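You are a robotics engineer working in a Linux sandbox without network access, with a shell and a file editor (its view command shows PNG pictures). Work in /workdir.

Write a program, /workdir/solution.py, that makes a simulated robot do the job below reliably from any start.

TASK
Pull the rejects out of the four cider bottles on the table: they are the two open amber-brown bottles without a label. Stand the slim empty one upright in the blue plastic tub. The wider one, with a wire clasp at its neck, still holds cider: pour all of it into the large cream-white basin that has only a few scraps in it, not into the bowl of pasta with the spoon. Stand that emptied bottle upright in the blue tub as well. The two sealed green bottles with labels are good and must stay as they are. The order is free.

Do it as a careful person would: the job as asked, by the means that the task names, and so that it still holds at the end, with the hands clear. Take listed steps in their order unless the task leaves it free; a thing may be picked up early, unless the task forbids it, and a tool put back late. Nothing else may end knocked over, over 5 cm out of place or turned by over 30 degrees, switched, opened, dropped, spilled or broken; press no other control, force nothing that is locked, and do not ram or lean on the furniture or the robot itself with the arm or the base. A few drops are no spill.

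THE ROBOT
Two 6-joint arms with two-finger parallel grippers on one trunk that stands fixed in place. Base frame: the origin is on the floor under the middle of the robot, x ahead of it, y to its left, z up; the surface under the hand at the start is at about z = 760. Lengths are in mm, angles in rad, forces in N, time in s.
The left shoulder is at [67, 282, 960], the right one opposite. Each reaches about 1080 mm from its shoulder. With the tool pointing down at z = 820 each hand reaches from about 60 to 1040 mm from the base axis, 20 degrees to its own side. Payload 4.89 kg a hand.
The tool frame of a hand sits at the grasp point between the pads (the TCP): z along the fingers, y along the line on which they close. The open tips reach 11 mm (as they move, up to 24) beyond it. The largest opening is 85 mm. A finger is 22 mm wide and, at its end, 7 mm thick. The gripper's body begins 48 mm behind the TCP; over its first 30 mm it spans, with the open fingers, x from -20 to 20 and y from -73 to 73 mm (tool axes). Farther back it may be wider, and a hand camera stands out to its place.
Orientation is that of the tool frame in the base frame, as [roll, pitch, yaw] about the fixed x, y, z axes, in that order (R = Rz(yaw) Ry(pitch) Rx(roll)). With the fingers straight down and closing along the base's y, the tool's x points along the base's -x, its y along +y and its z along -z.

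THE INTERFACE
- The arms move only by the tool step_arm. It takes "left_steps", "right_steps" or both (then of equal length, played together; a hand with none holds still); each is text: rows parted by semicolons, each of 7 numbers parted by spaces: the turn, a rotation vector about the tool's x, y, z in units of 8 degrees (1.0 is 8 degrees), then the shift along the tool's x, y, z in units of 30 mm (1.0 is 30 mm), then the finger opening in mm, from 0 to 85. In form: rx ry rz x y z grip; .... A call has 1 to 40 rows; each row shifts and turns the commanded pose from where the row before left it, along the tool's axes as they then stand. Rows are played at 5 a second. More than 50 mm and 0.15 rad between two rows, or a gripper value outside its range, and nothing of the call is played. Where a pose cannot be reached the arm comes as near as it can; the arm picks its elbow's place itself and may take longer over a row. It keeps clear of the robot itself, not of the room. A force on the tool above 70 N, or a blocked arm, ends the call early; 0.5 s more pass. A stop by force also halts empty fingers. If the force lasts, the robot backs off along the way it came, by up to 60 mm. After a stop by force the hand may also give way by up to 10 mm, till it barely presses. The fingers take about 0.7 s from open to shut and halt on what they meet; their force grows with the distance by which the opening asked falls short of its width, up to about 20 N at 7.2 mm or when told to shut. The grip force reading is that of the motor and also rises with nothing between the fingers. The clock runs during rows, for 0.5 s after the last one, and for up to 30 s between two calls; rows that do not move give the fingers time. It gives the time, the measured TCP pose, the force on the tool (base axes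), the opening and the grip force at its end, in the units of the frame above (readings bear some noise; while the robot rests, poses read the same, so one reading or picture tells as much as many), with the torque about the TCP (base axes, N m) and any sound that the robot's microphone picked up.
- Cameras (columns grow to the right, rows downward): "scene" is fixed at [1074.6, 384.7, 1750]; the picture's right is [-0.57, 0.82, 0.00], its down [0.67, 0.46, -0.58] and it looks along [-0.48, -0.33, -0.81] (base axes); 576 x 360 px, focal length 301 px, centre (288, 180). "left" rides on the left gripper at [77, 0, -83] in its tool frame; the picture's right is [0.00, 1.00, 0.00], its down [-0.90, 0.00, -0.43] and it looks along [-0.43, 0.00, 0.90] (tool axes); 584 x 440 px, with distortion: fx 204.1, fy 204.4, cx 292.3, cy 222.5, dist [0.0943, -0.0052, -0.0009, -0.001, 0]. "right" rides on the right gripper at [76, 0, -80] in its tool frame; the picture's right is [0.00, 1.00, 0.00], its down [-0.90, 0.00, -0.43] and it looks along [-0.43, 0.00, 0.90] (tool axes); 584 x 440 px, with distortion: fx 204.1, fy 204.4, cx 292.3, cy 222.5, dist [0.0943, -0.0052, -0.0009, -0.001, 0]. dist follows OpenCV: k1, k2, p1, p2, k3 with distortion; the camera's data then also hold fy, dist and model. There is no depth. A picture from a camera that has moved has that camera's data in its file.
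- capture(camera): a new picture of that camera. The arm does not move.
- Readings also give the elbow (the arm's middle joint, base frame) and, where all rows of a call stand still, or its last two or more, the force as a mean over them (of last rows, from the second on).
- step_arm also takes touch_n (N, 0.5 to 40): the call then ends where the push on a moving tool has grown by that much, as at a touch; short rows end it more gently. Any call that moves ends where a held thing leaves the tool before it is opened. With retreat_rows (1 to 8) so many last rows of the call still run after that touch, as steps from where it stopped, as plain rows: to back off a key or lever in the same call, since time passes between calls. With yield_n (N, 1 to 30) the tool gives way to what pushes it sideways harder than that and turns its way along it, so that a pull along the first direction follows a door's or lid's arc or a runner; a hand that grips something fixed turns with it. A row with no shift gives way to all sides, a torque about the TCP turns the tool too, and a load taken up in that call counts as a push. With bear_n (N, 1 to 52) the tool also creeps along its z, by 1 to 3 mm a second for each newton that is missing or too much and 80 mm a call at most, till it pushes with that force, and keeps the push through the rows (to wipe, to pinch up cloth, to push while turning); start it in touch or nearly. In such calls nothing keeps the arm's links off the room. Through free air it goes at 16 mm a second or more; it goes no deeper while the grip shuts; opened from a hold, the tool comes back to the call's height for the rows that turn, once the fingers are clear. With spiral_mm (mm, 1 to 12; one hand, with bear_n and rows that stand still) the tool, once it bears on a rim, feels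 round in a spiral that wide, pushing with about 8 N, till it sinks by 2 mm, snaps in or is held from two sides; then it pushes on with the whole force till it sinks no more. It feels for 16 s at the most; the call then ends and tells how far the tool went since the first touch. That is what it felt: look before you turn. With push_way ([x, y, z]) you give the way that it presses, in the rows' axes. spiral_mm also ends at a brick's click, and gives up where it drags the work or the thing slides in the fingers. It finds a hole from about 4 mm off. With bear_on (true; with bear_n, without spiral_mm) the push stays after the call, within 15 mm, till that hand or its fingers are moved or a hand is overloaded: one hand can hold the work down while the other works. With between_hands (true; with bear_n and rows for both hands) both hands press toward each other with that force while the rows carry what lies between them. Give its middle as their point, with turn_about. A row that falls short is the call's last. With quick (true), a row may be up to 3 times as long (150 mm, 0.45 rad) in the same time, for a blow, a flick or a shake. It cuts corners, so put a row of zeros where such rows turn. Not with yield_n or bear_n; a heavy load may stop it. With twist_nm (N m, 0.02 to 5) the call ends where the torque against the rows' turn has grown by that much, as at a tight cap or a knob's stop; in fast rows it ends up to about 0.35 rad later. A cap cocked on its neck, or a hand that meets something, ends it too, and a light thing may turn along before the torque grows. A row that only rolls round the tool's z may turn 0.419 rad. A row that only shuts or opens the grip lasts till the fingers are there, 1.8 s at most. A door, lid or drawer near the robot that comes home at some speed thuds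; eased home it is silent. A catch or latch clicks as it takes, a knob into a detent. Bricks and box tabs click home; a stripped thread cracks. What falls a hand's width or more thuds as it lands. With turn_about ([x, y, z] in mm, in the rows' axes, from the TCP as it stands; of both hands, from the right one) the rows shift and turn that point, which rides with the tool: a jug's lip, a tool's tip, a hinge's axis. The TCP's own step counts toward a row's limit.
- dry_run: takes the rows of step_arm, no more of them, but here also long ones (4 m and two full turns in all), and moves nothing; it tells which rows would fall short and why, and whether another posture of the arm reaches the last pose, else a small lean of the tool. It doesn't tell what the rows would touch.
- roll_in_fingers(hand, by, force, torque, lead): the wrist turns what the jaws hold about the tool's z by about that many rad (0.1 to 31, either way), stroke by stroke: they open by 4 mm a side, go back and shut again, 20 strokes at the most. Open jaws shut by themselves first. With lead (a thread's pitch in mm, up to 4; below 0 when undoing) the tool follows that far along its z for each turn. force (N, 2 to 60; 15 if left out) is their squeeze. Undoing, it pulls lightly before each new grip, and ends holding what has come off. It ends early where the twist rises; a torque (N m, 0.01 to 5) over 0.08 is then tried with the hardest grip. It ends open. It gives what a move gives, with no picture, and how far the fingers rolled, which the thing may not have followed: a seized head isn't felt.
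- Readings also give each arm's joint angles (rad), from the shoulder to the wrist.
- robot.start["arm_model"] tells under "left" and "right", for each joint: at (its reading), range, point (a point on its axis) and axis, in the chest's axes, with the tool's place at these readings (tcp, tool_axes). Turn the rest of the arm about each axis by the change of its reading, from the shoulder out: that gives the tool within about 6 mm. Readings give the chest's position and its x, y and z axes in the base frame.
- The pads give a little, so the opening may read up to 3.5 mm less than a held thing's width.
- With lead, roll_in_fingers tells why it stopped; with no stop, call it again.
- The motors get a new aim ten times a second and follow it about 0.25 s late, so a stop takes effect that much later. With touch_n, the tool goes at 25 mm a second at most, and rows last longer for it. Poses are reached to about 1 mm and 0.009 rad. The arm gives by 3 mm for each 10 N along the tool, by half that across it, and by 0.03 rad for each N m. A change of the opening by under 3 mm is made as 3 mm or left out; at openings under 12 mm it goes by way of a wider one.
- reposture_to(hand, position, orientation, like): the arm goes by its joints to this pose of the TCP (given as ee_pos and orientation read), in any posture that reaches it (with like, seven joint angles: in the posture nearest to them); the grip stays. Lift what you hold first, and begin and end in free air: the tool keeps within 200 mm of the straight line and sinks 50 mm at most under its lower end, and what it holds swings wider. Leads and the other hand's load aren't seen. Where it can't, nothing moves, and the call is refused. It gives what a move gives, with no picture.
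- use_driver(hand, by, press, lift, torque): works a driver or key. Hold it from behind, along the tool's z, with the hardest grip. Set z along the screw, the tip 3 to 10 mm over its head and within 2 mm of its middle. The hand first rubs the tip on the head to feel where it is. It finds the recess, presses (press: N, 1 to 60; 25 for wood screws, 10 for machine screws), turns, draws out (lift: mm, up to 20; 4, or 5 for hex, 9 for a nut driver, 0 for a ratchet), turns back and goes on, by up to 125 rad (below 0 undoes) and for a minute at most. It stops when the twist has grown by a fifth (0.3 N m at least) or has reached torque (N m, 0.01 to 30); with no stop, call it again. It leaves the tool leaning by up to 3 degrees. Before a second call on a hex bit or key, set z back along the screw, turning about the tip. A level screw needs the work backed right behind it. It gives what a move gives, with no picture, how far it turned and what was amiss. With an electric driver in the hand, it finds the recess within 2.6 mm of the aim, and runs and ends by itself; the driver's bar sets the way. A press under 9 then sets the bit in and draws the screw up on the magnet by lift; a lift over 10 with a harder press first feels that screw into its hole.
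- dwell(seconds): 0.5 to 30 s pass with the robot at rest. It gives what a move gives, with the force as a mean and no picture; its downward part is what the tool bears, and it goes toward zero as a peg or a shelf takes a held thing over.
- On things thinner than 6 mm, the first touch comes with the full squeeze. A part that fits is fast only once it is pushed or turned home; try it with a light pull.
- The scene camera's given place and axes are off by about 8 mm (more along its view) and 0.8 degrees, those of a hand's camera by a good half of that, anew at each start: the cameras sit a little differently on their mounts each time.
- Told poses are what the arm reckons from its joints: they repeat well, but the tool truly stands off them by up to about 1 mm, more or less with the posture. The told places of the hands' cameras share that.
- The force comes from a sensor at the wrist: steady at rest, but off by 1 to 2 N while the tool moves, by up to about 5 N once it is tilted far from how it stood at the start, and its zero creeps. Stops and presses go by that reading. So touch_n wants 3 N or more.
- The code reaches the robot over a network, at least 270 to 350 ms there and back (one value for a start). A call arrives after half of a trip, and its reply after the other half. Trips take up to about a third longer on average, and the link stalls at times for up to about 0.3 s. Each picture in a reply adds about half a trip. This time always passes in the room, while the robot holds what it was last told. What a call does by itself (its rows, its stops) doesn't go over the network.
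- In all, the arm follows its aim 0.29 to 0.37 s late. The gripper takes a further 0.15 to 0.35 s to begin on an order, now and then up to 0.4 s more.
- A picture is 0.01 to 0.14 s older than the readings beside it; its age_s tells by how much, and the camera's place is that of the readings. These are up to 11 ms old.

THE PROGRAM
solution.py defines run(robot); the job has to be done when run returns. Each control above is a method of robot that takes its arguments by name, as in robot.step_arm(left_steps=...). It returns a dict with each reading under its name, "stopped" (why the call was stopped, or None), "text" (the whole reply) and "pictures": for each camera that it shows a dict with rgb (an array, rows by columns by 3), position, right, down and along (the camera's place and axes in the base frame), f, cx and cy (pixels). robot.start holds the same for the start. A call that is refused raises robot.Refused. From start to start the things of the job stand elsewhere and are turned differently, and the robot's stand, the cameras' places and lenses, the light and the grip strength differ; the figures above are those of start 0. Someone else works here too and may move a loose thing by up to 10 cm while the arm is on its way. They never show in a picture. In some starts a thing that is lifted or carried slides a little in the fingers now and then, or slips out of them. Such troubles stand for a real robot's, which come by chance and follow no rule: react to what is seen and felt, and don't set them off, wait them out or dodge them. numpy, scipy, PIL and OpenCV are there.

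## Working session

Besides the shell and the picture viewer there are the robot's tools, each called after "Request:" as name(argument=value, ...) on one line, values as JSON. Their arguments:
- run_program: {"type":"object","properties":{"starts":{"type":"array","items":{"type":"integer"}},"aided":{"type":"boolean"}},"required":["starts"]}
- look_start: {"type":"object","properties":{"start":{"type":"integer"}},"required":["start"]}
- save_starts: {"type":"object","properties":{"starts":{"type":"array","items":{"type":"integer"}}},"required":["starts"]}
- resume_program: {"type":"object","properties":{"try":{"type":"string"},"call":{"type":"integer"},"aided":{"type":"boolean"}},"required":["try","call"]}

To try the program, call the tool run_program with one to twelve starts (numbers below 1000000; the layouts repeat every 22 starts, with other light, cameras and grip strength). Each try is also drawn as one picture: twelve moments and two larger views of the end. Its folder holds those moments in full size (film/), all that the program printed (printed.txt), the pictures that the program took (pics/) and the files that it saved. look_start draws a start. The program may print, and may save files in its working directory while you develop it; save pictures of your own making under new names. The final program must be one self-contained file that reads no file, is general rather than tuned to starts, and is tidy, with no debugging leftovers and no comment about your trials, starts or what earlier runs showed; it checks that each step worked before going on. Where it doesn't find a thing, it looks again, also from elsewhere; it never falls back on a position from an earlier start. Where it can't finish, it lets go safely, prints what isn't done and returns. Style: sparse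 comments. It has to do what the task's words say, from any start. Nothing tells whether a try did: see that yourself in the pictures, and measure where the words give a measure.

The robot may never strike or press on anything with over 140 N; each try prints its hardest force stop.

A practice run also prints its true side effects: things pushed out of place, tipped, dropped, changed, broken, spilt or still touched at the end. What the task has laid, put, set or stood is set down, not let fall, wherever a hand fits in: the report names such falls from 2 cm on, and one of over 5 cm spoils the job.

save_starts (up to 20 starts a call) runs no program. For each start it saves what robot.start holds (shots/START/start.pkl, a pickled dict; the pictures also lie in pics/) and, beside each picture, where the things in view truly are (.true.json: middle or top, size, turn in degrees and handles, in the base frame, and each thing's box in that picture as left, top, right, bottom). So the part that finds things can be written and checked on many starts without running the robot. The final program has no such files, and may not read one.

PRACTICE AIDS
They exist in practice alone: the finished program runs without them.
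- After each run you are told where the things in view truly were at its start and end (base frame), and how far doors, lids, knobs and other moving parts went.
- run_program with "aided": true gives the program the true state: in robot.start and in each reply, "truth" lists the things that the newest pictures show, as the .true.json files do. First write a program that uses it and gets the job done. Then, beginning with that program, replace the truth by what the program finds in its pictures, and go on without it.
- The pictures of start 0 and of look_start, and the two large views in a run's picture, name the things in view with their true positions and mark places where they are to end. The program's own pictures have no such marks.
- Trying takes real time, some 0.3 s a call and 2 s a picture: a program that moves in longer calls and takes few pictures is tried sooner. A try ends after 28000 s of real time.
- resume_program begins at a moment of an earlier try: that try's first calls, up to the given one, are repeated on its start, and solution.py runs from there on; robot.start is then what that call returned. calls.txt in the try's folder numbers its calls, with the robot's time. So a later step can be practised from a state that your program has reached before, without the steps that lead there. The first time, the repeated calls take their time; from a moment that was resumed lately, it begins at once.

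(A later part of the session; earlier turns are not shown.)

View /workdir/pics/z.png

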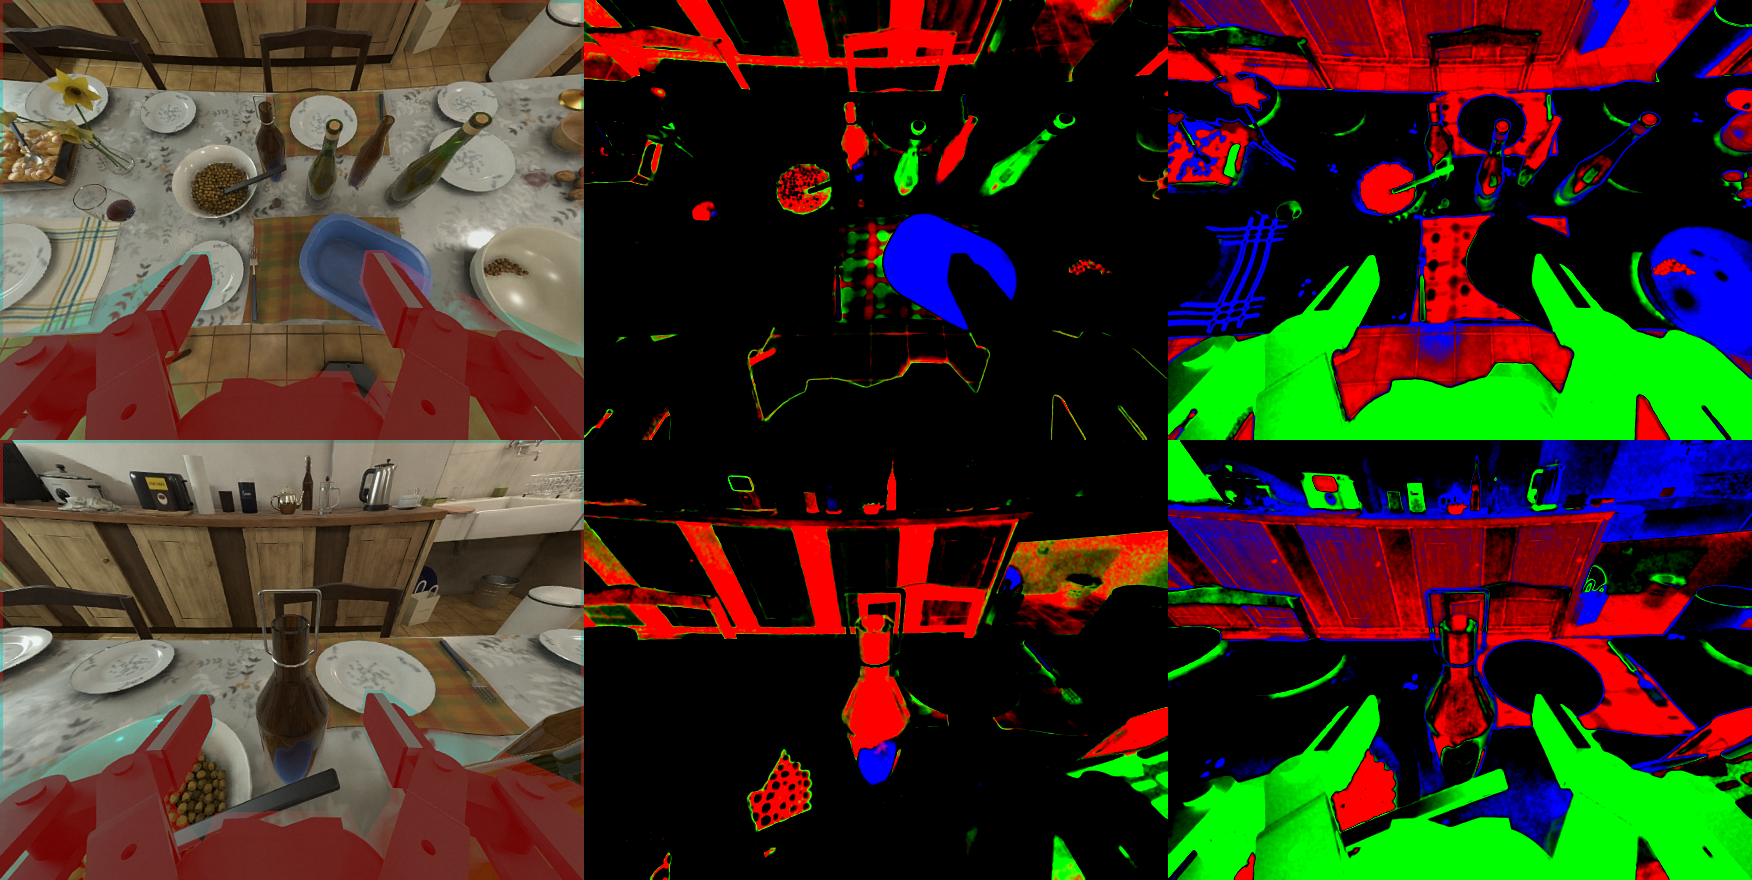

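```bash
cd /workdir; ls; ls dev runs; nproc; cat dev/p1.py
```

```text
dev
pics
runs
shots
show.py
solution.py
start0
dev:
cal_test.py
core0.py
data.pkl
e1.py
e2.py
fing.py
p1.py
prof.py
prof2.py
sheet.py
t_col.py
t_det.py
t_mount.py
t_mount2.py

runs:
003_start0
004_start0
005_start0
2
"""Pour out the clasp bottle and stand both amber bottles in the tub. Lengths in mm, angles in degrees."""
from dataclasses import dataclass, replace
from itertools import product

import cv2
import numpy as np
from scipy.optimize import minimize
from scipy.spatial.transform import Rotation

TABLE = 760.
TUB_FLOOR = 766.
TUB_RIM = 852.
TUB_HALF = np.array([150., 110.])
TUB_CORNER = 82.
OPEN = 85.
UP = np.array([0., 0., 1.])
SIDE = {'left': 1, 'right': -1}
OTHER = {'left': 'right', 'right': 'left'}

# Outlines of the round things as (height, radius), and the spoon's handle as (height, distance from its bowl's axis).
SHAPES = {
    'wide': np.array([(0, 40), (150, 40), (195, 15), (250, 15)], float),
    'slim': np.array([(0, 30), (134, 30), (190, 13), (238, 13)], float),
    'green': np.array([(0, 38), (148, 38), (225, 15.5), (296, 14.5)], float),
    'basin': np.array([(0, 85), (45, 120), (101, 130)], float),
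    'pasta': np.array([(0, 80), (35, 110), (77, 120)], float),
    'spoon': np.array([(77, 105), (117, 204)], float),
}
BOTTLES = ('wide', 'slim', 'green')
TINT = {'wide': 'amber', 'slim': 'amber', 'green': 'green', 'basin': 'cream', 'pasta': 'brown', 'tub': 'blue',
        'spoon': 'black'}


@dataclass
class Thing:
    kind: str
    foot: np.ndarray
    yaw: float = 0.
    score: float = 0.


# ---------------------------------------------------------------- geometry

def unit(v):
    return v / np.maximum(np.linalg.norm(v, axis=-1, keepdims=True), 1e-9)


def heading(deg):
    a = np.radians(deg)
    return np.stack([np.cos(a), np.sin(a), np.zeros_like(a)], -1)


def bearing(v):
    return float(np.degrees(np.arctan2(v[1], v[0])))


def apart(a, b):
    return float(np.hypot(*(a - b)[:2]))


def rise(x, low, high):
    return np.clip((x - low) / (high - low), 0, 1)


def turn(axis, deg):
    return Rotation.from_rotvec(np.multiply.outer(np.radians(deg), axis)).as_matrix()


def aim(yaw, pitch):
    """Tool frame that points along yaw and down by pitch, with its camera on top."""
    y = heading(yaw - 90.)
    z = turn(y, -pitch) @ heading(yaw)
    return np.column_stack([np.cross(y, z), y, z])


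def tool_pose(reading, hand):
    return (np.array(reading[hand + '_ee_pos'], float),
            Rotation.from_euler('xyz', reading[hand + '_orientation']).as_matrix())


def climb(score, x, step):
    options = dict(initial_simplex=np.vstack([x, x + np.diag(step)]), xatol=.03, fatol=1e-4)
    return minimize(lambda v: -score(v), x, method='Nelder-Mead', options=options).x


def span(half, step):
    return np.arange(-(half // step), half // step + .5) * step


# ---------------------------------------------------------------- cameras

def camera_pose(picture):
    axes = np.column_stack([picture['right'], picture['down'], picture['along']])
    return np.array(picture['position'], float), Rotation.from_matrix(axes).as_matrix()


def corrected(pose, fix):
    """A camera pose shifted along its own axes by fix[:3] and rolled by fix[3]."""
    return pose[0] + pose[1] @ fix[:3], pose[1] @ turn(UP, fix[3])


def pixels(picture, q):
    """Pixel positions of points given in the camera's axes."""
    k1, k2, p1, p2, k3 = picture.get('dist', np.zeros(5))
    depth = np.maximum(q[..., 2], 1.)
    x, y = np.clip(q[..., 0] / depth, -2, 2), np.clip(q[..., 1] / depth, -2, 2)
    s = x * x + y * y
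    k = 1 + s * (k1 + s * (k2 + s * k3))
    u = picture['f'] * (x * k + 2 * p1 * x * y + p2 * (s + 2 * x * x)) + picture['cx']
    v = picture.get('fy', picture['f']) * (y * k + p1 * (s + 2 * y * y) + 2 * p2 * x * y) + picture['cy']
    return np.stack([u, v], -1) - .5


def sample(image, uv):
    flat = uv.reshape(-1, 2).astype(np.float32)
    width = min(len(flat), 1024)
    block = np.resize(flat, (-(-len(flat) // width), width, 2))
    values = cv2.remap(image, block, None, cv2.INTER_LINEAR, borderMode=cv2.BORDER_REPLICATE)
    return values.reshape(-1, *image.shape[2:])[:len(flat)].reshape(uv.shape[:-1] + image.shape[2:])


def log_image(picture, blur):
    return np.log(cv2.GaussianBlur(picture['rgb'].astype(np.float32), (0, 0), blur) + 12)


def gripper_edges():
    """Points on the outline of the open pads and the palm in tool axes, a step outward, and a weight."""
    edges = []
    for s in (1, -1):
        y = s * OPEN / 2
        edges += [((-9.8, y, z), (0, -s, 0), 1.) for z in np.linspace(-23, 8, 12)]
        edges += [((x, y, 11), (0, -s, 0), 1.) for x in np.linspace(-7, 7, 8)]
        edges += [((9.6, y + s * d, 11), (1, 0, 0), 2.) for d in np.linspace(1.5, 5.5, 4)]
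        edges += [((11.7, s * d, -48), (1, 0, 0), 1.) for d in np.linspace(8.5, 14, 5)]
        edges += [((9.5, s * 15.6, -48), (0, s, 0), 2.)]
    return [np.array(column, float) for column in zip(*edges)]


def told_mount(reading, hand):
    p, R = tool_pose(reading, hand)
    c, C = camera_pose(reading['pictures'][hand])
    return R.T @ (c - p), R.T @ C


def calibrate_mount(mount, pictures):
    """The correction that lays the gripper's known outline over its own camera's pictures."""
    points, outward, weight = gripper_edges()

    def fit(fixes, images, gap):
        c, C = map(np.array, zip(*[corrected(mount, fix) for fix in fixes]))
        inner, outer = (pixels(pictures[0], (points + s * gap * outward - c[:, None]) @ C) for s in (-1, 1))
        steps = [np.tanh((sample(image, outer) - sample(image, inner)) / .5) for image in images]
        return np.mean(steps, 0) @ weight / weight.sum()

    soft, sharp = ([log_image(p, blur).max(-1) for p in pictures] for blur in (1.5, .8))
    grid = np.array(list(product(span(12, 1.2), span(12, 1.2), span(20, 2), [0.])))
    fix = grid[np.argmax(fit(grid, soft, 1.2))]
    for images, gap in ((soft, 1.), (sharp, .45)):
        fix = climb(lambda v: fit([v], images, gap)[0], fix, [gap, gap, 2 * gap, .5])
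    return fix


class View:
    """A picture with its corrected pose, a mask of what the robot hides, and soft colour classes."""

    def __init__(self, picture, fix, mount=None, opening=OPEN, hidden_by=()):
        self.picture = picture
        self.centre, self.axes = corrected(camera_pose(picture), fix)
        self.image = log_image(picture, .8)
        self.clear = np.zeros(self.image.shape[:2], np.float32)
        self.clear[3:-3, 3:-3] = 1
        if mount is not None:
            self.mask_gripper(corrected(mount, fix), opening)
        for balls in hidden_by:
            self.mask_balls(balls)
        self.tints = self.classify()

    def project(self, points):
        return pixels(self.picture, (points - self.centre) @ self.axes)

    def mask_gripper(self, mount, opening):
        y, tip = opening / 2, 12 + min(.25 * (OPEN - opening), 13)
        half = np.array([(14, 0, -48), (14, 17, -48), (2, 22, -48), (20, y - 16, -48), (-11, y - 1, tip - 38),
                         (-11, y - 1, tip), (11, y - 1, tip), (11, y + 9, tip), (14, y + 15, tip - 24),
                         (14, y + 38, tip - 50), (14, 95, -62), (0, 95, -80), (0, 0, -80)])
        for s in (1, -1):
            corners = pixels(self.picture, (half * (1, s, 1) - mount[0]) @ mount[1])
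            cv2.fillPoly(self.clear, [corners.round().astype(np.int32)], 0)

    def mask_balls(self, balls):
        for q, r in zip((balls[:, :3] - self.centre) @ self.axes, balls[:, 3]):
            if q[2] > 80 and np.hypot(q[0], q[1]) < 1.8 * q[2]:
                middle, edge = pixels(self.picture, np.array([q, q + (r + 6) * unit(q * (1, 1, 0))]))
                cv2.circle(self.clear, (int(middle[0]), int(middle[1])), int(np.linalg.norm(edge - middle)), 0, -1)

    def classify(self):
        """Colours are judged against the neutral tablecloth."""
        uv = self.project(np.array(list(product(range(520, 1300, 15), range(-700, 800, 15), [TABLE]))))
        cloth = sample(self.image, uv)[sample(self.clear, uv) > .99]
        if len(cloth) < 50:
            cloth = self.image[3:-3, 3:-3].reshape(-1, 3)
        cloth = cloth[cloth[:, 2] >= np.percentile(cloth[:, 2], 45)]
        r, g, b = np.moveaxis(self.image - np.median(cloth, 0), -1, 0)
        red, yellow = r - g, g - b
        return {
            'amber': rise(g, -.7, -1.) * rise(red, .11, .21),
            'green': rise(g, -.55, -.85) * rise(red, .22, .15) * rise(yellow, .1, .25),
            'blue': rise(yellow, -.1, -.28),
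            'cream': rise(yellow, .04, .08) * rise(yellow, .3, .2) * rise(g, -.8, -.5),
            'brown': rise(yellow, .2, .4) * rise(red, .05, .15),
            'white': rise(g, -.55, -.3) * rise(abs(yellow), .2, .12),
            'black': rise(g, -.6, -1.) * rise(abs(red) + abs(yellow), .3, .15),
        }


# ---------------------------------------------------------------- finding things

def bottle_outline(kind, feet, eye):
    """Points on a standing bottle's outline as seen from the eye, their normals, and which of them exist."""
    shape = SHAPES[kind]
    height = np.linspace(shape[1, 0] * .45, shape[-1, 0] - 4, 20)
    lean = np.arctan((np.interp(height - 1, *shape.T) - np.interp(height + 1, *shape.T)) / 2)
    height = np.r_[height, np.full(3, shape[1, 0]), np.full(7, shape[-1, 0])]
    lean = np.r_[lean, np.radians([6, 13, 20]), np.radians(np.linspace(10, 70, 7))]
    radius = np.interp(height, *shape.T)
    to_eye = eye - feet[:, None]
    cosine = (radius - np.tan(lean) * (to_eye[..., 2] - height)) / np.hypot(to_eye[..., 0], to_eye[..., 1]).clip(1)
    angle = np.degrees(np.arccos(cosine.clip(-1, 1)))
    facing = np.degrees(np.arctan2(to_eye[..., 1], to_eye[..., 0]))
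    out = heading(np.hstack([facing + angle, facing - angle]))
    height, lean, radius = (np.tile(v, 2)[:, None] for v in (height, lean, radius))
    return (feet[:, None] + radius * out + height * UP, np.cos(lean) * out + np.sin(lean) * UP,
            np.tile(abs(cosine) < 1, 2))


def outline(kind, feet, yaws, eye):
    if kind in BOTTLES:
        return bottle_outline(kind, feet, eye)
    if kind == 'tub':
        angles = np.r_[np.arange(10., 360, 20), np.repeat([90., 270.], 5), 0, 0, 180, 180]
        normals = heading(angles)
        centres = np.sign(normals.round(6))[:, :2] * (TUB_HALF - TUB_CORNER)
        centres[18:28, 0], centres[28:, 1] = np.tile(span(56, 28), 2), [-14, 14, -14, 14]
        points = np.c_[centres, np.full(len(angles), TUB_RIM - TABLE - 3)] + TUB_CORNER * normals
    elif kind == 'spoon':
        along = np.tile(np.linspace(*SHAPES['spoon'], 12), (2, 1))
        normals = heading(np.repeat([90., -90.], 12))
        points = np.outer(along[:, 0], UP) + np.outer(along[:, 1], heading(0.)) + 8 * normals
    else:
        normals = heading(np.arange(0., 360, 10))
        points = SHAPES[kind][-1, 0] * UP + (SHAPES[kind][-1, 1] - 1) * normals
    spin = turn(UP, -yaws)
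    return feet[:, None] + points @ spin, normals @ spin, np.ones((len(feet), len(points)), bool)


def match(kind, feet, yaws, views, by_edges=False):
    """How well each candidate place fits: by its colour inside and not outside, or by crisp edges."""
    total, count = np.zeros(len(feet)), np.zeros(len(feet))
    for view in views:
        points, normals, exists = outline(kind, feet, yaws, view.centre)
        if by_edges:
            inset = outset = np.linalg.norm(points - view.centre, axis=-1, keepdims=True) / view.picture['f']
        else:
            inset, outset = {'basin': (16, 12), 'pasta': (75, -18), 'tub': (10, 10), 'spoon': (8, 8)}.get(kind, (9, 6))
        inner, outer = view.project(points - inset * normals), view.project(points + outset * normals)
        seen = exists * sample(view.clear, inner) * sample(view.clear, outer)
        tint = view.tints[TINT[kind]]
        if by_edges:
            step = sample(view.image, outer) - sample(view.image, inner)
            chroma = np.linalg.norm(step - step.mean(-1, keepdims=True), axis=-1)
            value = np.tanh(np.hypot(step.mean(-1), 2.5 * chroma) / .4)
        elif kind == 'pasta':
            value = sample(tint, inner) * sample(view.tints['white'], outer)
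        else:
            value = sample(tint, inner) - .8 * sample(tint, outer)
        total += (seen * value).sum(1)
        count += seen.sum(1)
    return total / (count + 12)


def best_of(kind, views, feet, yaws, by_edges=False):
    chunks = range(0, len(feet), 4000)
    scores = np.concatenate([match(kind, feet[i:i + 4000], yaws[i:i + 4000], views, by_edges) for i in chunks])
    best = np.argmax(scores)
    return Thing(kind, feet[best], float(yaws[best]), float(scores[best]))


def candidates(middle, half, step, yaws=(0.,)):
    half = np.broadcast_to(half, 2)
    grid = np.stack(np.meshgrid(span(half[0], step), span(half[1], step), [0.], yaws), -1).reshape(-1, 4)
    return middle + grid[:, :3], grid[:, 3]


def refine(thing, views, within=7.):
    """Settle a roughly found thing on its edges; its score stays that of the colours."""
    turns = thing.kind in ('tub', 'spoon')
    yaws = thing.yaw + (span(4, 1) if turns else np.zeros(1))
    rough = best_of(thing.kind, views, *candidates(thing.foot, within, 1.4 if turns else .7, yaws), by_edges=True)

    def edges(v):
        return match(thing.kind, np.array([[v[0], v[1], thing.foot[2]]]), v[2:], views, True)[0]

    x, y, yaw = climb(edges, np.r_[rough.foot[:2], rough.yaw], [.5, .5, .5 * turns])
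    return replace(thing, foot=np.array([x, y, thing.foot[2]]), yaw=float(yaw))


def find(kind, views, middle, half, avoid=(), yaws=None):
    """The best place for a thing of this kind within a box, apart from the things to avoid."""
    step = 6. if kind in BOTTLES else 12.
    if yaws is None:
        yaws = np.arange(0., 180, 15) if kind == 'tub' else np.zeros(1)
    feet, turned = candidates(middle, half, step, yaws)
    free = np.ones(len(feet), bool)
    for other in avoid:
        free &= np.hypot(*(feet - other.foot)[:, :2].T) > 58
    rough = best_of(kind, views, feet[free], turned[free])
    yaws = rough.yaw + (span(10, 2.5) if kind == 'tub' else np.zeros(1))
    return refine(best_of(kind, views, *candidates(rough.foot, step, step / 4, yaws)), views)


def find_all(views):
    middle, half = np.array([860., 0., TABLE]), (400, 660)
    things = {kind: find(kind, views, middle, half) for kind in ('basin', 'pasta', 'tub')}
    bowl = things['pasta'].foot
    things['spoon'] = refine(best_of('spoon', views, *candidates(bowl, 8, 4, np.arange(0., 360, 2))), views, 3.)
    greens = []
    for name in ('green 1', 'green 2'):
        things[name] = find('green', views, middle, half, greens)
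        greens.append(things[name])
    # The slim outline fits only the slim bottle well, while the wide one covers both.
    things['slim'] = find('slim', views, middle, half, greens)
    things['wide'] = find('wide', views, middle, half, greens + [things['slim']])
    return things


def calibrate_scene(picture, things, hidden_by):
    """The correction that lays the things found by the hands over the scene camera's picture."""
    view = View(picture, np.zeros(4), hidden_by=hidden_by)

    def fit(fix, by_edges):
        view.centre, view.axes = corrected(camera_pose(picture), fix)
        return sum(match(t.kind, t.foot[None], np.array([t.yaw]), [view], by_edges)[0] for t in things)

    fix = max((np.array([x, y, 0, 0]) for x, y in product(span(48, 8), span(48, 8))), key=lambda v: fit(v, False))
    for by_edges in (False, True):
        fix = climb(lambda v: fit(v, by_edges) - (v[2] / 80) ** 2 - (v[3] / 8) ** 2, fix, [3, 3, 6, .4])
    return fix
```

```bash
cd /workdir; cat dev/core0.py; cat dev/e2.py; cat dev/t_det.py; cat dev/sheet.py
```

```text
import time, pickle
import numpy as np
from scipy.spatial.transform import Rotation as Rot

UP = np.array([0., 0., 1.])

def unit(v):
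    v = np.asarray(v, float)
    return v / np.linalg.norm(v)

def aim(yaw, pitch, roll=0.):
    """Tool frame pointing along yaw, pitched down, camera on top; degrees."""
    yaw, pitch = np.radians([yaw, pitch])
    z = np.array([np.cos(yaw) * np.cos(pitch), np.sin(yaw) * np.cos(pitch), -np.sin(pitch)])
    y = np.array([np.sin(yaw), -np.cos(yaw), 0.])
    return np.column_stack([np.cross(y, z), y, z]) @ Rot.from_rotvec([0, 0, np.radians(roll)]).as_matrix()

def ik(hand, p, R, flip=True):
    s = 1 if hand == 'left' else -1
    base = np.array([60., 420. * s, 960.])
    z = R[:, 2]
    W = p - 242 * z
    v = W - base
    phi = np.arctan2(v[1], v[0]) + s * np.arcsin(134 / np.hypot(v[0], v[1]))
    e = np.array([np.cos(phi), np.sin(phi), 0]); n = np.array([-e[1], e[0], 0])
    d = unit(np.cross(z, n)) * (-1 if flip else 1)
    w = W - 100 * d - base
    r = np.hypot(w @ e, w[2])
    c = (r * r - 425**2 - 392**2) / (2 * 425 * 392)
    if abs(c) > 1: return None
    q4 = np.arccos(c)
    q2 = np.arctan2(w @ e, w[2]) - np.arctan2(392 * np.sin(q4), 425 + 392 * c)
    q5 = (np.arctan2(d[2], d @ e) + q2 + q4 + 1.3) % (2 * np.pi) - 1.3
    q6 = np.arctan2(z @ np.cross(n, d), -s * z @ n)
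    q7 = -s * np.arctan2(np.cross(-d, R[:, 0]) @ z, -d @ R[:, 0])
    return np.array([-s * phi, q2, 0, q4, q5, q6, q7])

class Bot:
    def __init__(self, robot):
        self.robot = robot
        self.last = robot.start
        self.grip = {h: min(85., robot.start[h + '_grip_width']) for h in ('left', 'right')}
        self.shots = []
    def pose(self, h):
        return np.array(self.last[h + '_ee_pos'], float), Rot.from_euler('xyz', self.last[h + '_orientation']).as_matrix()
    def rows(self, h, poses, grip):
        p, R = self.pose(h)
        out = []
        for p1, R1 in poses:
            rv = Rot.from_matrix(R.T @ R1).as_rotvec() / np.radians(8)
            out.append(' '.join('%.4f' % x for x in [*rv, *(R.T @ (p1 - p) / 30), grip]))
            p, R = p1, R1
        return '; '.join(out)
    def play(self, h, poses, grip=None, **kw):
        if grip is not None: self.grip[h] = grip
        for i in range(0, len(poses), 40):
            t = time.time()
            self.last = self.robot.step_arm(**{h + '_steps': self.rows(h, poses[i:i + 40], self.grip[h])}, **kw)
            p, R = self.pose(h); p1, R1 = poses[min(i + 39, len(poses) - 1)]
            print('t=%.1f rows %d real %.1f err' % (self.last['time'], len(poses[i:i+40]), time.time() - t), (p - p1).round(1), np.degrees(Rot.from_matrix(R @ R1.T).as_rotvec()).round(2), 'F', self.last[h + '_ft_force'], self.last[h + '_ft_torque'], 'w', self.last[h + '_grip_width'], self.last[h + '_finger_force'], self.last['stopped'], list(self.last.get('pictures', {})))
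            if self.last['stopped']: break
        return self.last
    def line(self, a, b, step=40, turn=0.12):
        (p0, R0), (p1, R1) = a, b
        rv = Rot.from_matrix(R0.T @ R1).as_rotvec()
        n = int(max(np.linalg.norm(p1 - p0) / step, np.linalg.norm(rv) / turn) * 1.2) + 2
        u = np.arange(1, n + 1) / n
        u = 0.6 * u + 0.4 * u * u * (3 - 2 * u)
        return [(p0 + (p1 - p0) * t, R0 @ Rot.from_rotvec(rv * t).as_matrix()) for t in u]
    def go(self, h, p, R, grip=None, step=40, turn=0.12, **kw):
        return self.play(h, self.line(self.pose(h), (np.array(p, float), R), step, turn), grip, **kw)
    def look(self, cam, tag=''):
        t = time.time()
        r = self.robot.capture(camera=cam)
        print('capture', cam, tag, 'real %.1f' % (time.time() - t), list(r))
        self.shots.append(dict(tag=tag, cam=cam, pic=r['pictures'][cam], reply={k: v for k, v in self.last.items() if k != 'pictures'}, truth=r.get('truth')))
        return r['pictures'][cam]
    def flip(self, h, p, R):
        q = ik(h, np.array(p, float), R)
        print('like', q.round(2))
        t = time.time()
        self.last = self.robot.reposture_to(hand=h, position=[float(x) for x in p], orientation=[float(x) for x in Rot.from_matrix(R).as_euler('xyz')], like=[float(x) for x in q])
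        print('real', time.time() - t, self.last[h + '_joint angles'])
    def save(self):
        pickle.dump(self.shots, open('shots.pkl', 'wb'))

def rotv(a, deg): return Rot.from_rotvec(unit(a) * np.radians(deg)).as_matrix()

def run(robot):
    b = Bot(robot)
    T = {o['name']: o for o in robot.start['truth']}
    F = np.array(T['table cider bottle']['centre'][:2] + [0.]); E = np.array(T['empty bottle']['centre'][:2] + [0.])
    B = np.array(T['pomace basin']['centre'][:2] + [0.]); tub = T['washing up bowl']
    b.flip('left', (560, 280, 1250), aim(0, 45))
    b.flip('right', (560, -280, 1250), aim(0, 45))
    try:
        b.look('left', 's0'); b.look('right', 's0')
        b.go('right', (500, -700, 1200), aim(60, 20))
        b.go('left', (640, 0, 1230), aim(0, 40)); b.look('left', 's1')
        b.go('left', (700, 150, 1230), aim(0, 35, 50)); b.look('left', 's2')
        b.go('left', (750, 450, 1200), aim(-25, 30, -40)); b.look('left', 's3')
        b.go('left', (760, 338, 1000), aim(0, 0)); b.look('left', 'c0')
        b.go('left', (800, 338, 940), aim(0, -5)); b.look('left', 'c1')
        R = aim(0, 15)
        b.go('left', F + (-80, 0, 1000), R); b.look('left', 'c2')
        b.go('left', F + (0, 0, 990), R); b.look('left', 'c3')
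        b.go('left', F + (0, 0, 955), R); b.look('left', 'c4')
        b.play('left', b.line(b.pose('left'), (F + (0, 0, 912), R), 5), touch_n=5); b.look('left', 'down'); b.look('scene', 'down')
        print(b.last['text'])
        if b.last['stopped']: return
        b.play('left', [b.pose('left')], grip=0)
        b.play('left', [b.pose('left')] * 3)
        print(b.last['text'])
        b.look('left', 'shut')
        b.go('left', F + (0, 0, 950), R, step=8); b.play('left', [b.pose('left')] * 3)
        b.look('left', 'lifted')
        b.go('left', F + (0, 0, 1090), R, step=20)
        b.go('left', (700, 338, 1090), R, step=25)
        yaw = np.degrees(np.arctan2(B[1] - 420, B[0] - 60)) - 5
        a = np.array([np.cos(np.radians(yaw)), np.sin(np.radians(yaw)), 0]); m = np.cross(UP, a)
        R0 = aim(yaw, 15)
        def at(th):
            Q = rotv(a, -th)
            z = np.interp(th, [0, 60, 75, 90, 120, 140], [1150, 995, 980, 960, 920, 915])
            mouth = B - m * np.interp(th, [0, 55], [100, 30]) + UP * z
            return mouth - Q @ UP * 98, Q @ R0
        for th in (0, 60, 90, 140): print(th, ik('left', *at(th)))
        b.go('left', *at(0), step=25, turn=0.06)
        b.play('left', [b.pose('left')] * 3)
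        b.look('left', 'p0')
        th = 0
        for nxt, d in ((50, 4), (65, 1.5), (75, 1.5), (85, 1.5), (95, 1.5), (105, 1.5), (120, 2), (140, 2)):
            b.play('left', [at(t) for t in np.linspace(th, nxt, int((nxt - th) / d) + 1)[1:]] + [at(nxt)] * 3)
            th = nxt
            if nxt > 50: b.look('right', 'p%d' % th)
        for i in range(3): b.play('left', [at(140)] * 6)
        b.look('left', 'p140'); b.look('scene', 'p140')
        b.play('left', [at(t) for t in np.linspace(140, 0, 30)[1:]] + [at(0)] * 3)
        b.look('left', 'back'); b.look('right', 'back')
        ty = np.radians(tub['yaw']); u = np.array([np.cos(ty), np.sin(ty), 0]) * np.sign(np.sin(ty))
        spot = np.array(tub['centre'][:2] + [0.]) + 55 * u
        R = aim(-25, 15)
        b.go('left', spot + UP * 1060, R); b.look('left', 'overtub')
        b.go('left', spot + UP * 945, R, step=20)
        b.play('left', b.line(b.pose('left'), (spot + UP * 905, R), 3), touch_n=4)
        print(b.last['text'])
        b.play('left', [b.pose('left')] * 3)
        b.play('left', [b.pose('left')], grip=85)
        b.look('left', 'open')
        b.go('left', b.pose('left')[0] + UP * 40, R, step=8)
        b.go('left', spot + UP * 1120, R, step=25)
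        b.go('left', (520, 300, 1250), aim(-30, 45)); b.look('left', 'end'); b.look('scene', 'end')
    finally:
        b.save()
exec(open('p1.py').read())
import pickle,time
from sheet import sheet
DATA=pickle.load(open('data.pkl','rb'))
st=pickle.load(open('../shots/0/start.pkl','rb'))
S=pickle.load(open('../runs/005_start0/shots.pkl','rb'))
M={h:told_mount(st,h) for h in SIDE}
FX={'left':calibrate_mount(M['left'],[S[i]['pic'] for i in (0,2)]),'right':calibrate_mount(M['right'],[S[1]['pic'],st['pictures']['right']])}
V={i:View(s['pic'],FX[s['cam']],M[s['cam']]) for i,s in enumerate(S) if s['cam']!='scene'}
V0=[View(st['pictures'][h],FX[h],M[h]) for h in SIDE]
t=time.time(); T=find_all(V0+[V[0],V[1],V[2]]); print(time.time()-t)
for k,v in T.items(): print(k,v.foot.round(1),round(v.yaw,1),round(v.score,2))
for i in (5,6,7,8,9,10):
    t=find('wide',[V[i]],T['wide'].foot,120); print(i,t.foot.round(1),round(t.score,2))
for I in ((7,8),(7,9)):
    t=find('wide',[V[i] for i in I],T['wide'].foot,20); print(I,t.foot.round(1),round(t.score,2))
t=time.time(); fs=calibrate_scene(st['pictures']['scene'],list(T.values()),[]); print(fs,time.time()-t)
for i in (11,23,29):
    v=View(S[i]['pic'],fs)
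    for k in ('basin','tub'):
        t=find(k,[v],T[k].foot,130); print(i,k,t.foot.round(1),round(t.yaw,1),round(t.score,2))
ims=[]
for v in (V[0],V[7]):
    im=v.picture['rgb'][:,:,::-1].copy(); im[v.clear==0,2]=110; ims.append(im)
    for a in (('blue','green','amber'),('cream','black','brown')): ims.append((np.stack([v.tints[k] for k in a],-1)*255).astype(np.uint8))
sheet(ims,3)
import sys,pickle,cv2,numpy as np
def sheet(ims,cols=3,out='/workdir/pics/z.png',scale=1):
    H=max(i.shape[0] for i in ims);W=max(i.shape[1] for i in ims)
    ims=[cv2.copyMakeBorder(i,0,H-i.shape[0],0,W-i.shape[1],0) for i in ims]
    while len(ims)%cols: ims.append(np.zeros_like(ims[0]))
    im=np.vstack([np.hstack(ims[i:i+cols]) for i in range(0,len(ims),cols)])
    if scale!=1: im=cv2.resize(im,None,fx=scale,fy=scale,interpolation=cv2.INTER_CUBIC if scale>1 else cv2.INTER_AREA)
    cv2.imwrite(out,im)
if __name__=='__main__':
    S=pickle.load(open(f'/workdir/runs/{sys.argv[1]}/shots.pkl','rb'))
    idx=[int(a) for a in sys.argv[2:]] or range(len(S))
    ims=[]
    for i in idx:
        im=S[i]['pic']['rgb'][:,:,::-1].copy(); cv2.putText(im,f"{i} {S[i]['cam']} {S[i]['tag']}",(5,20),0,0.6,(0,255,255),2); ims.append(im)
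    sheet(ims)
```

View /workdir/start0/pics/000_scene.png

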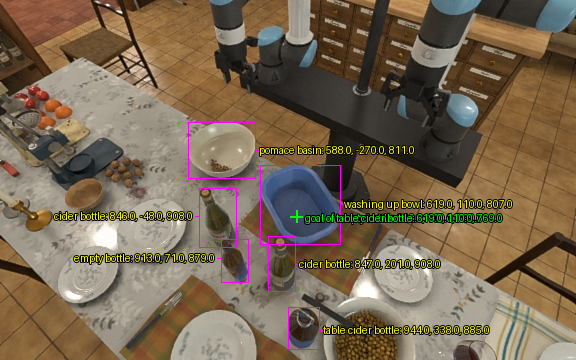

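```bash
cd /workdir; python3 dev/sheet.py 005_start0 0 1 2 3 4 7 8 9 10; python3 - <<'E'
import pickle,json,glob
D=pickle.load(open('dev/data.pkl','rb'))
for d in D[:22]:
    print(d['s'],' '.join(f"{k}({xy[0]:.0f},{xy[1]:.0f}"+(f",{yaw:.0f}°)" if k in('tub','wide') else ")") for k,xy,yaw in d['truth']))
print(open('shots/0/pics/000_scene.true.json').read()[:3000])
E
```

```text
0 slim(913,71) tub(619,110,61°) wide(944,338,-90°) basin(588,-270) green(847,201) green(846,-48)
1 slim(896,-8) tub(609,49,-16°) wide(944,288,-90°) basin(614,-297) green(857,144) green(923,-115)
2 slim(901,-7) tub(709,103,79°) wide(994,338,-90°) basin(631,-304) green(919,164) green(970,-100)
3 slim(866,-36) tub(594,58,83°) wide(944,288,-90°) basin(603,-283) green(884,141) green(920,-150)
4 slim(876,83) tub(609,152,-179°) wide(944,338,-90°) basin(620,-246) green(899,226) green(920,-100)
5 slim(875,-48) tub(588,91,66°) wide(944,288,-90°) basin(624,-353) green(851,174) green(920,-150)
6 slim(853,-177) tub(616,81,-10°) wide(944,238,-90°) basin(626,-338) green(890,60) green(951,-155)
7 slim(875,91) tub(629,118,85°) wide(944,338,-90°) basin(610,-210) green(838,225) green(949,-63)
8 slim(900,19) tub(654,-27,-95°) wide(1090,460,136°) basin(620,-344) green(862,177) green(860,-100)
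9 slim(860,-20) tub(631,79,83°) wide(944,288,-90°) basin(590,-259) green(845,76) green(873,-103)
10 slim(833,33) tub(613,136,-5°) wide(1072,450,-92°) basin(639,-323) green(910,120) green(859,-109)
11 slim(966,32) tub(645,161,-8°) wide(994,288,-90°) basin(679,-288) green(948,144) green(979,-108)
12 slim(912,-38) tub(676,-15,-4°) wide(994,238,-90°) basin(678,-411) green(936,77) green(932,-163)
13 slim(879,-1) tub(648,79,-78°) wide(1106,463,-162°) basin(659,-246) green(928,108) green(900,-120)
14 slim(890,-59) tub(590,9,95°) wide(1055,408,74°) basin(599,-398) green(880,119) green(920,-200)
15 slim(852,8) tub(651,122,87°) wide(944,338,-90°) basin(605,-187) green(831,160) green(920,-100)
16 slim(915,-51) tub(620,10,168°) wide(1077,398,-152°) basin(637,-447) green(867,132) green(920,-200)
17 slim(886,-13) tub(652,96,6°) wide(944,288,-90°) basin(633,-332) green(899,110) green(860,-119)
18 slim(892,-14) tub(648,52,-80°) wide(944,238,-90°) basin(658,-280) green(871,109) green(870,-163)
19 slim(929,-47) tub(746,43,91°) wide(994,288,-90°) basin(647,-413) green(952,147) green(970,-150)
20 slim(951,26) tub(647,132,84°) wide(994,288,-90°) basin(650,-238) green(923,172) green(920,-111)
21 slim(950,14) tub(679,57,7°) wide(994,338,-90°) basin(662,-248) green(912,186) green(970,-100)
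{"time_s": 0.0, "things": [{"name": "empty bottle", "centre": [913.0, 71.0, 879.0], "size": [60.0, 60.0, 238.0], "yaw": 111.0, "tilt": 0, "foot_top_z": [760.0, 998.0], "box": [221, 239, 248, 282]}, {"name": "washing up bowl", "centre": [619.0, 110.0, 807.0], "size": [300.0, 220.0, 90.0], "yaw": 61.0, "tilt": 0, "foot_top_z": [762.0, 852.0], "box": [260, 165, 340, 244]}, {"name": "table cider bottle", "centre": [944.0, 338.0, 885.0], "size": [80.0, 80.0, 250.0], "yaw": -90.0, "tilt": 0, "foot_top_z": [760.0, 1010.0], "box": [288, 307, 319, 349]}, {"name": "pomace basin", "centre": [588.0, -270.0, 811.0], "size": [260.0, 260.0, 101.0], "yaw": 177.0, "tilt": 0, "foot_top_z": [760.0, 861.0], "box": [188, 122, 255, 178]}, {"name": "cider bottle", "centre": [847.0, 201.0, 908.0], "size": [76.0, 76.0, 296.0], "yaw": 77.0, "tilt": 0, "foot_top_z": [760.0, 1056.0], "box": [268, 236, 295, 291]}, {"name": "cider bottle", "centre": [846.0, -48.0, 908.0], "size": [76.0, 76.0, 296.0], "yaw": 114.0, "tilt": 0, "foot_top_z": [760.0, 1056.0], "box": [199, 188, 236, 247]}]}
```

View /workdir/pics/z.png

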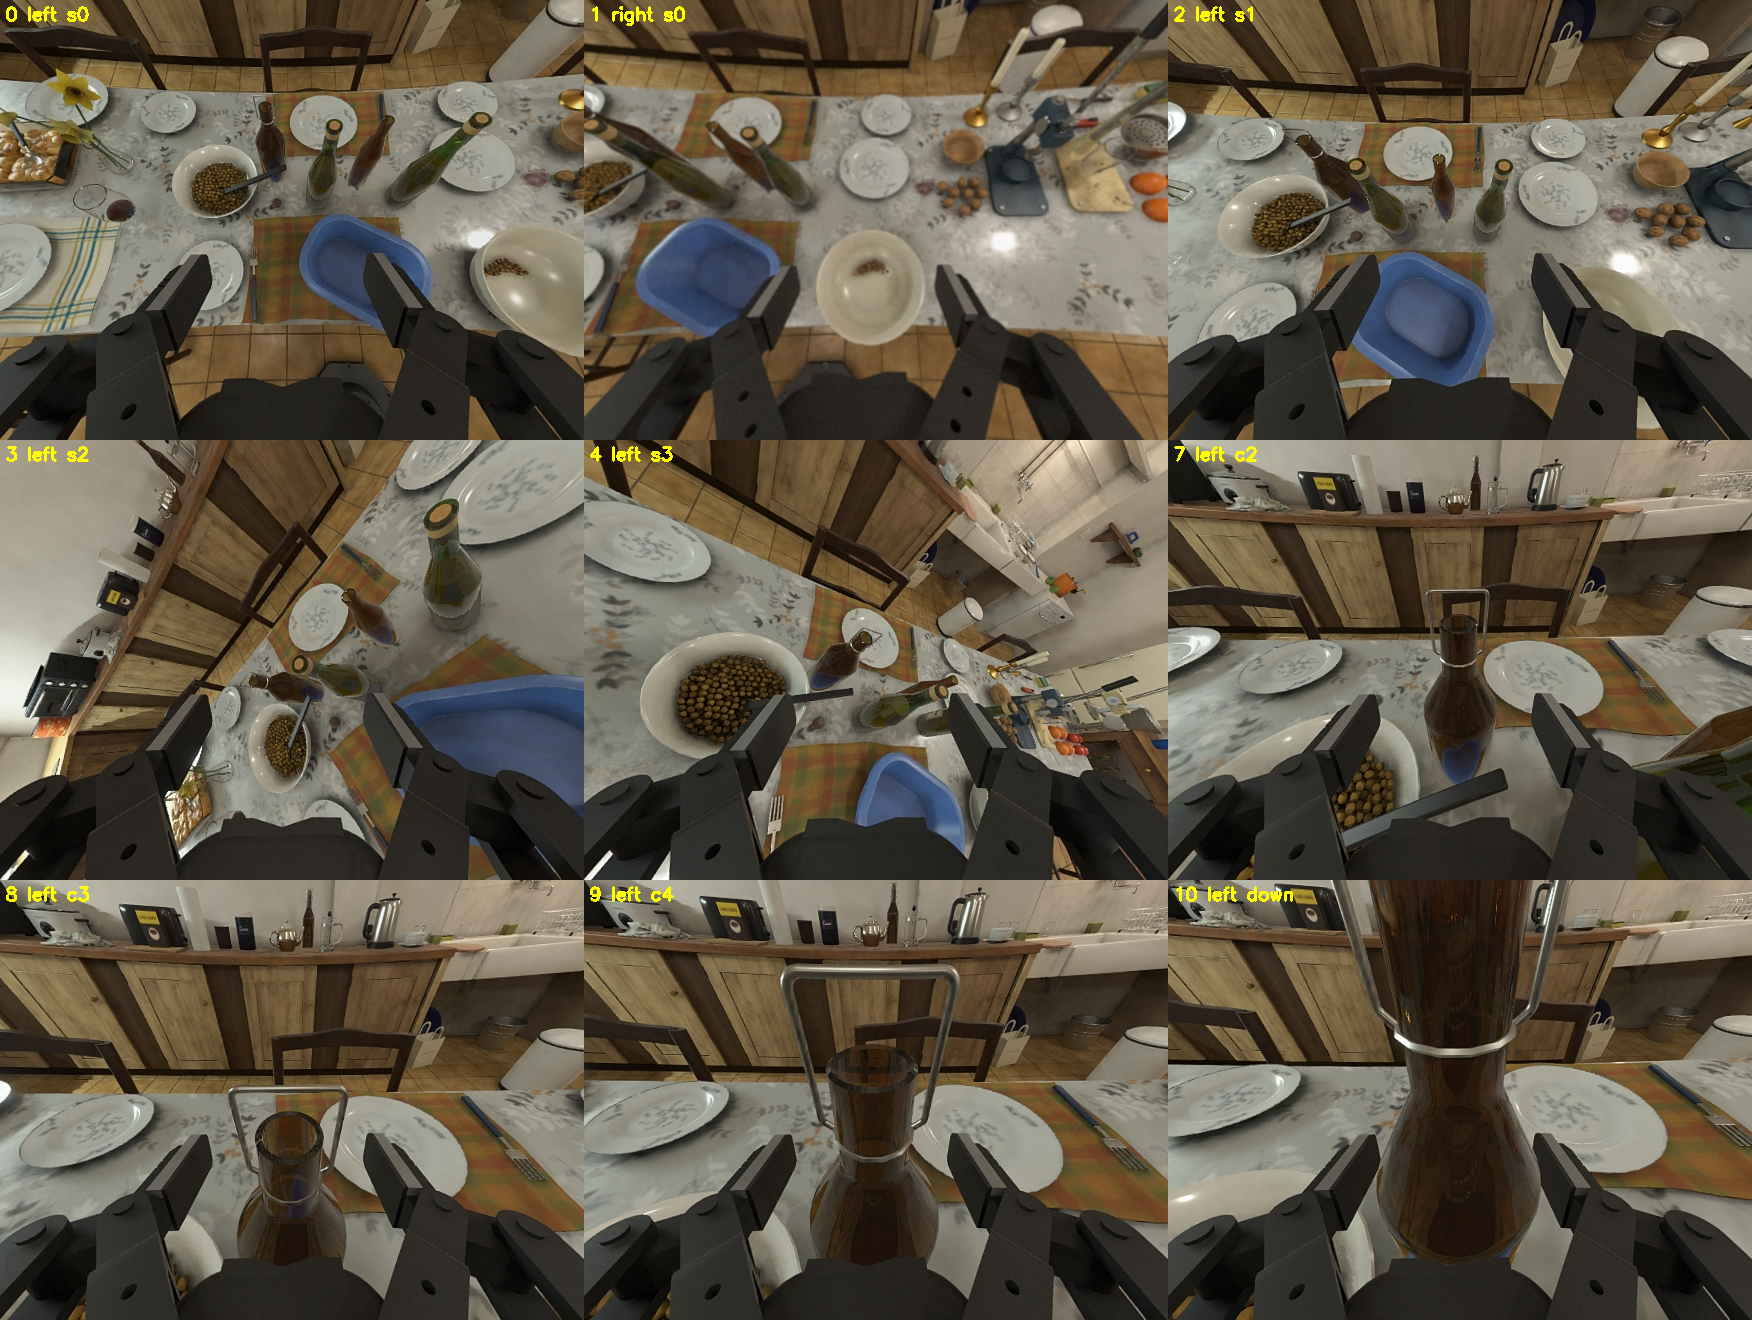

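```bash
cd /workdir; python3 - <<'E'
import pickle,json,numpy as np
for s in range(0,40):
    st=pickle.load(open(f'shots/{s}/start.pkl','rb'))
    T=json.load(open(f'shots/{s}/pics/000_scene.true.json'))['things']
    print(s,st['left_ee_pos'],np.round(st['left_orientation'],2),st['right_ee_pos'],np.round(st['right_orientation'],2),st['chest position'],sorted({t['foot_top_z'][0] for t in T}), np.round(st['pictures']['scene']['position']))
E
```

```text
0 [468.3, 307.5, 1236.3] [3.14 0.   3.14] [532.0, -176.7, 1149.6] [-3.14  0.   -3.14] [-0.1, -0.0, 959.9] [760.0, 762.0] [1075.  385. 1750.]Traceback (most recent call last):
  File "<stdin>", line 5, in <module>
KeyError: 'foot_top_z'
```

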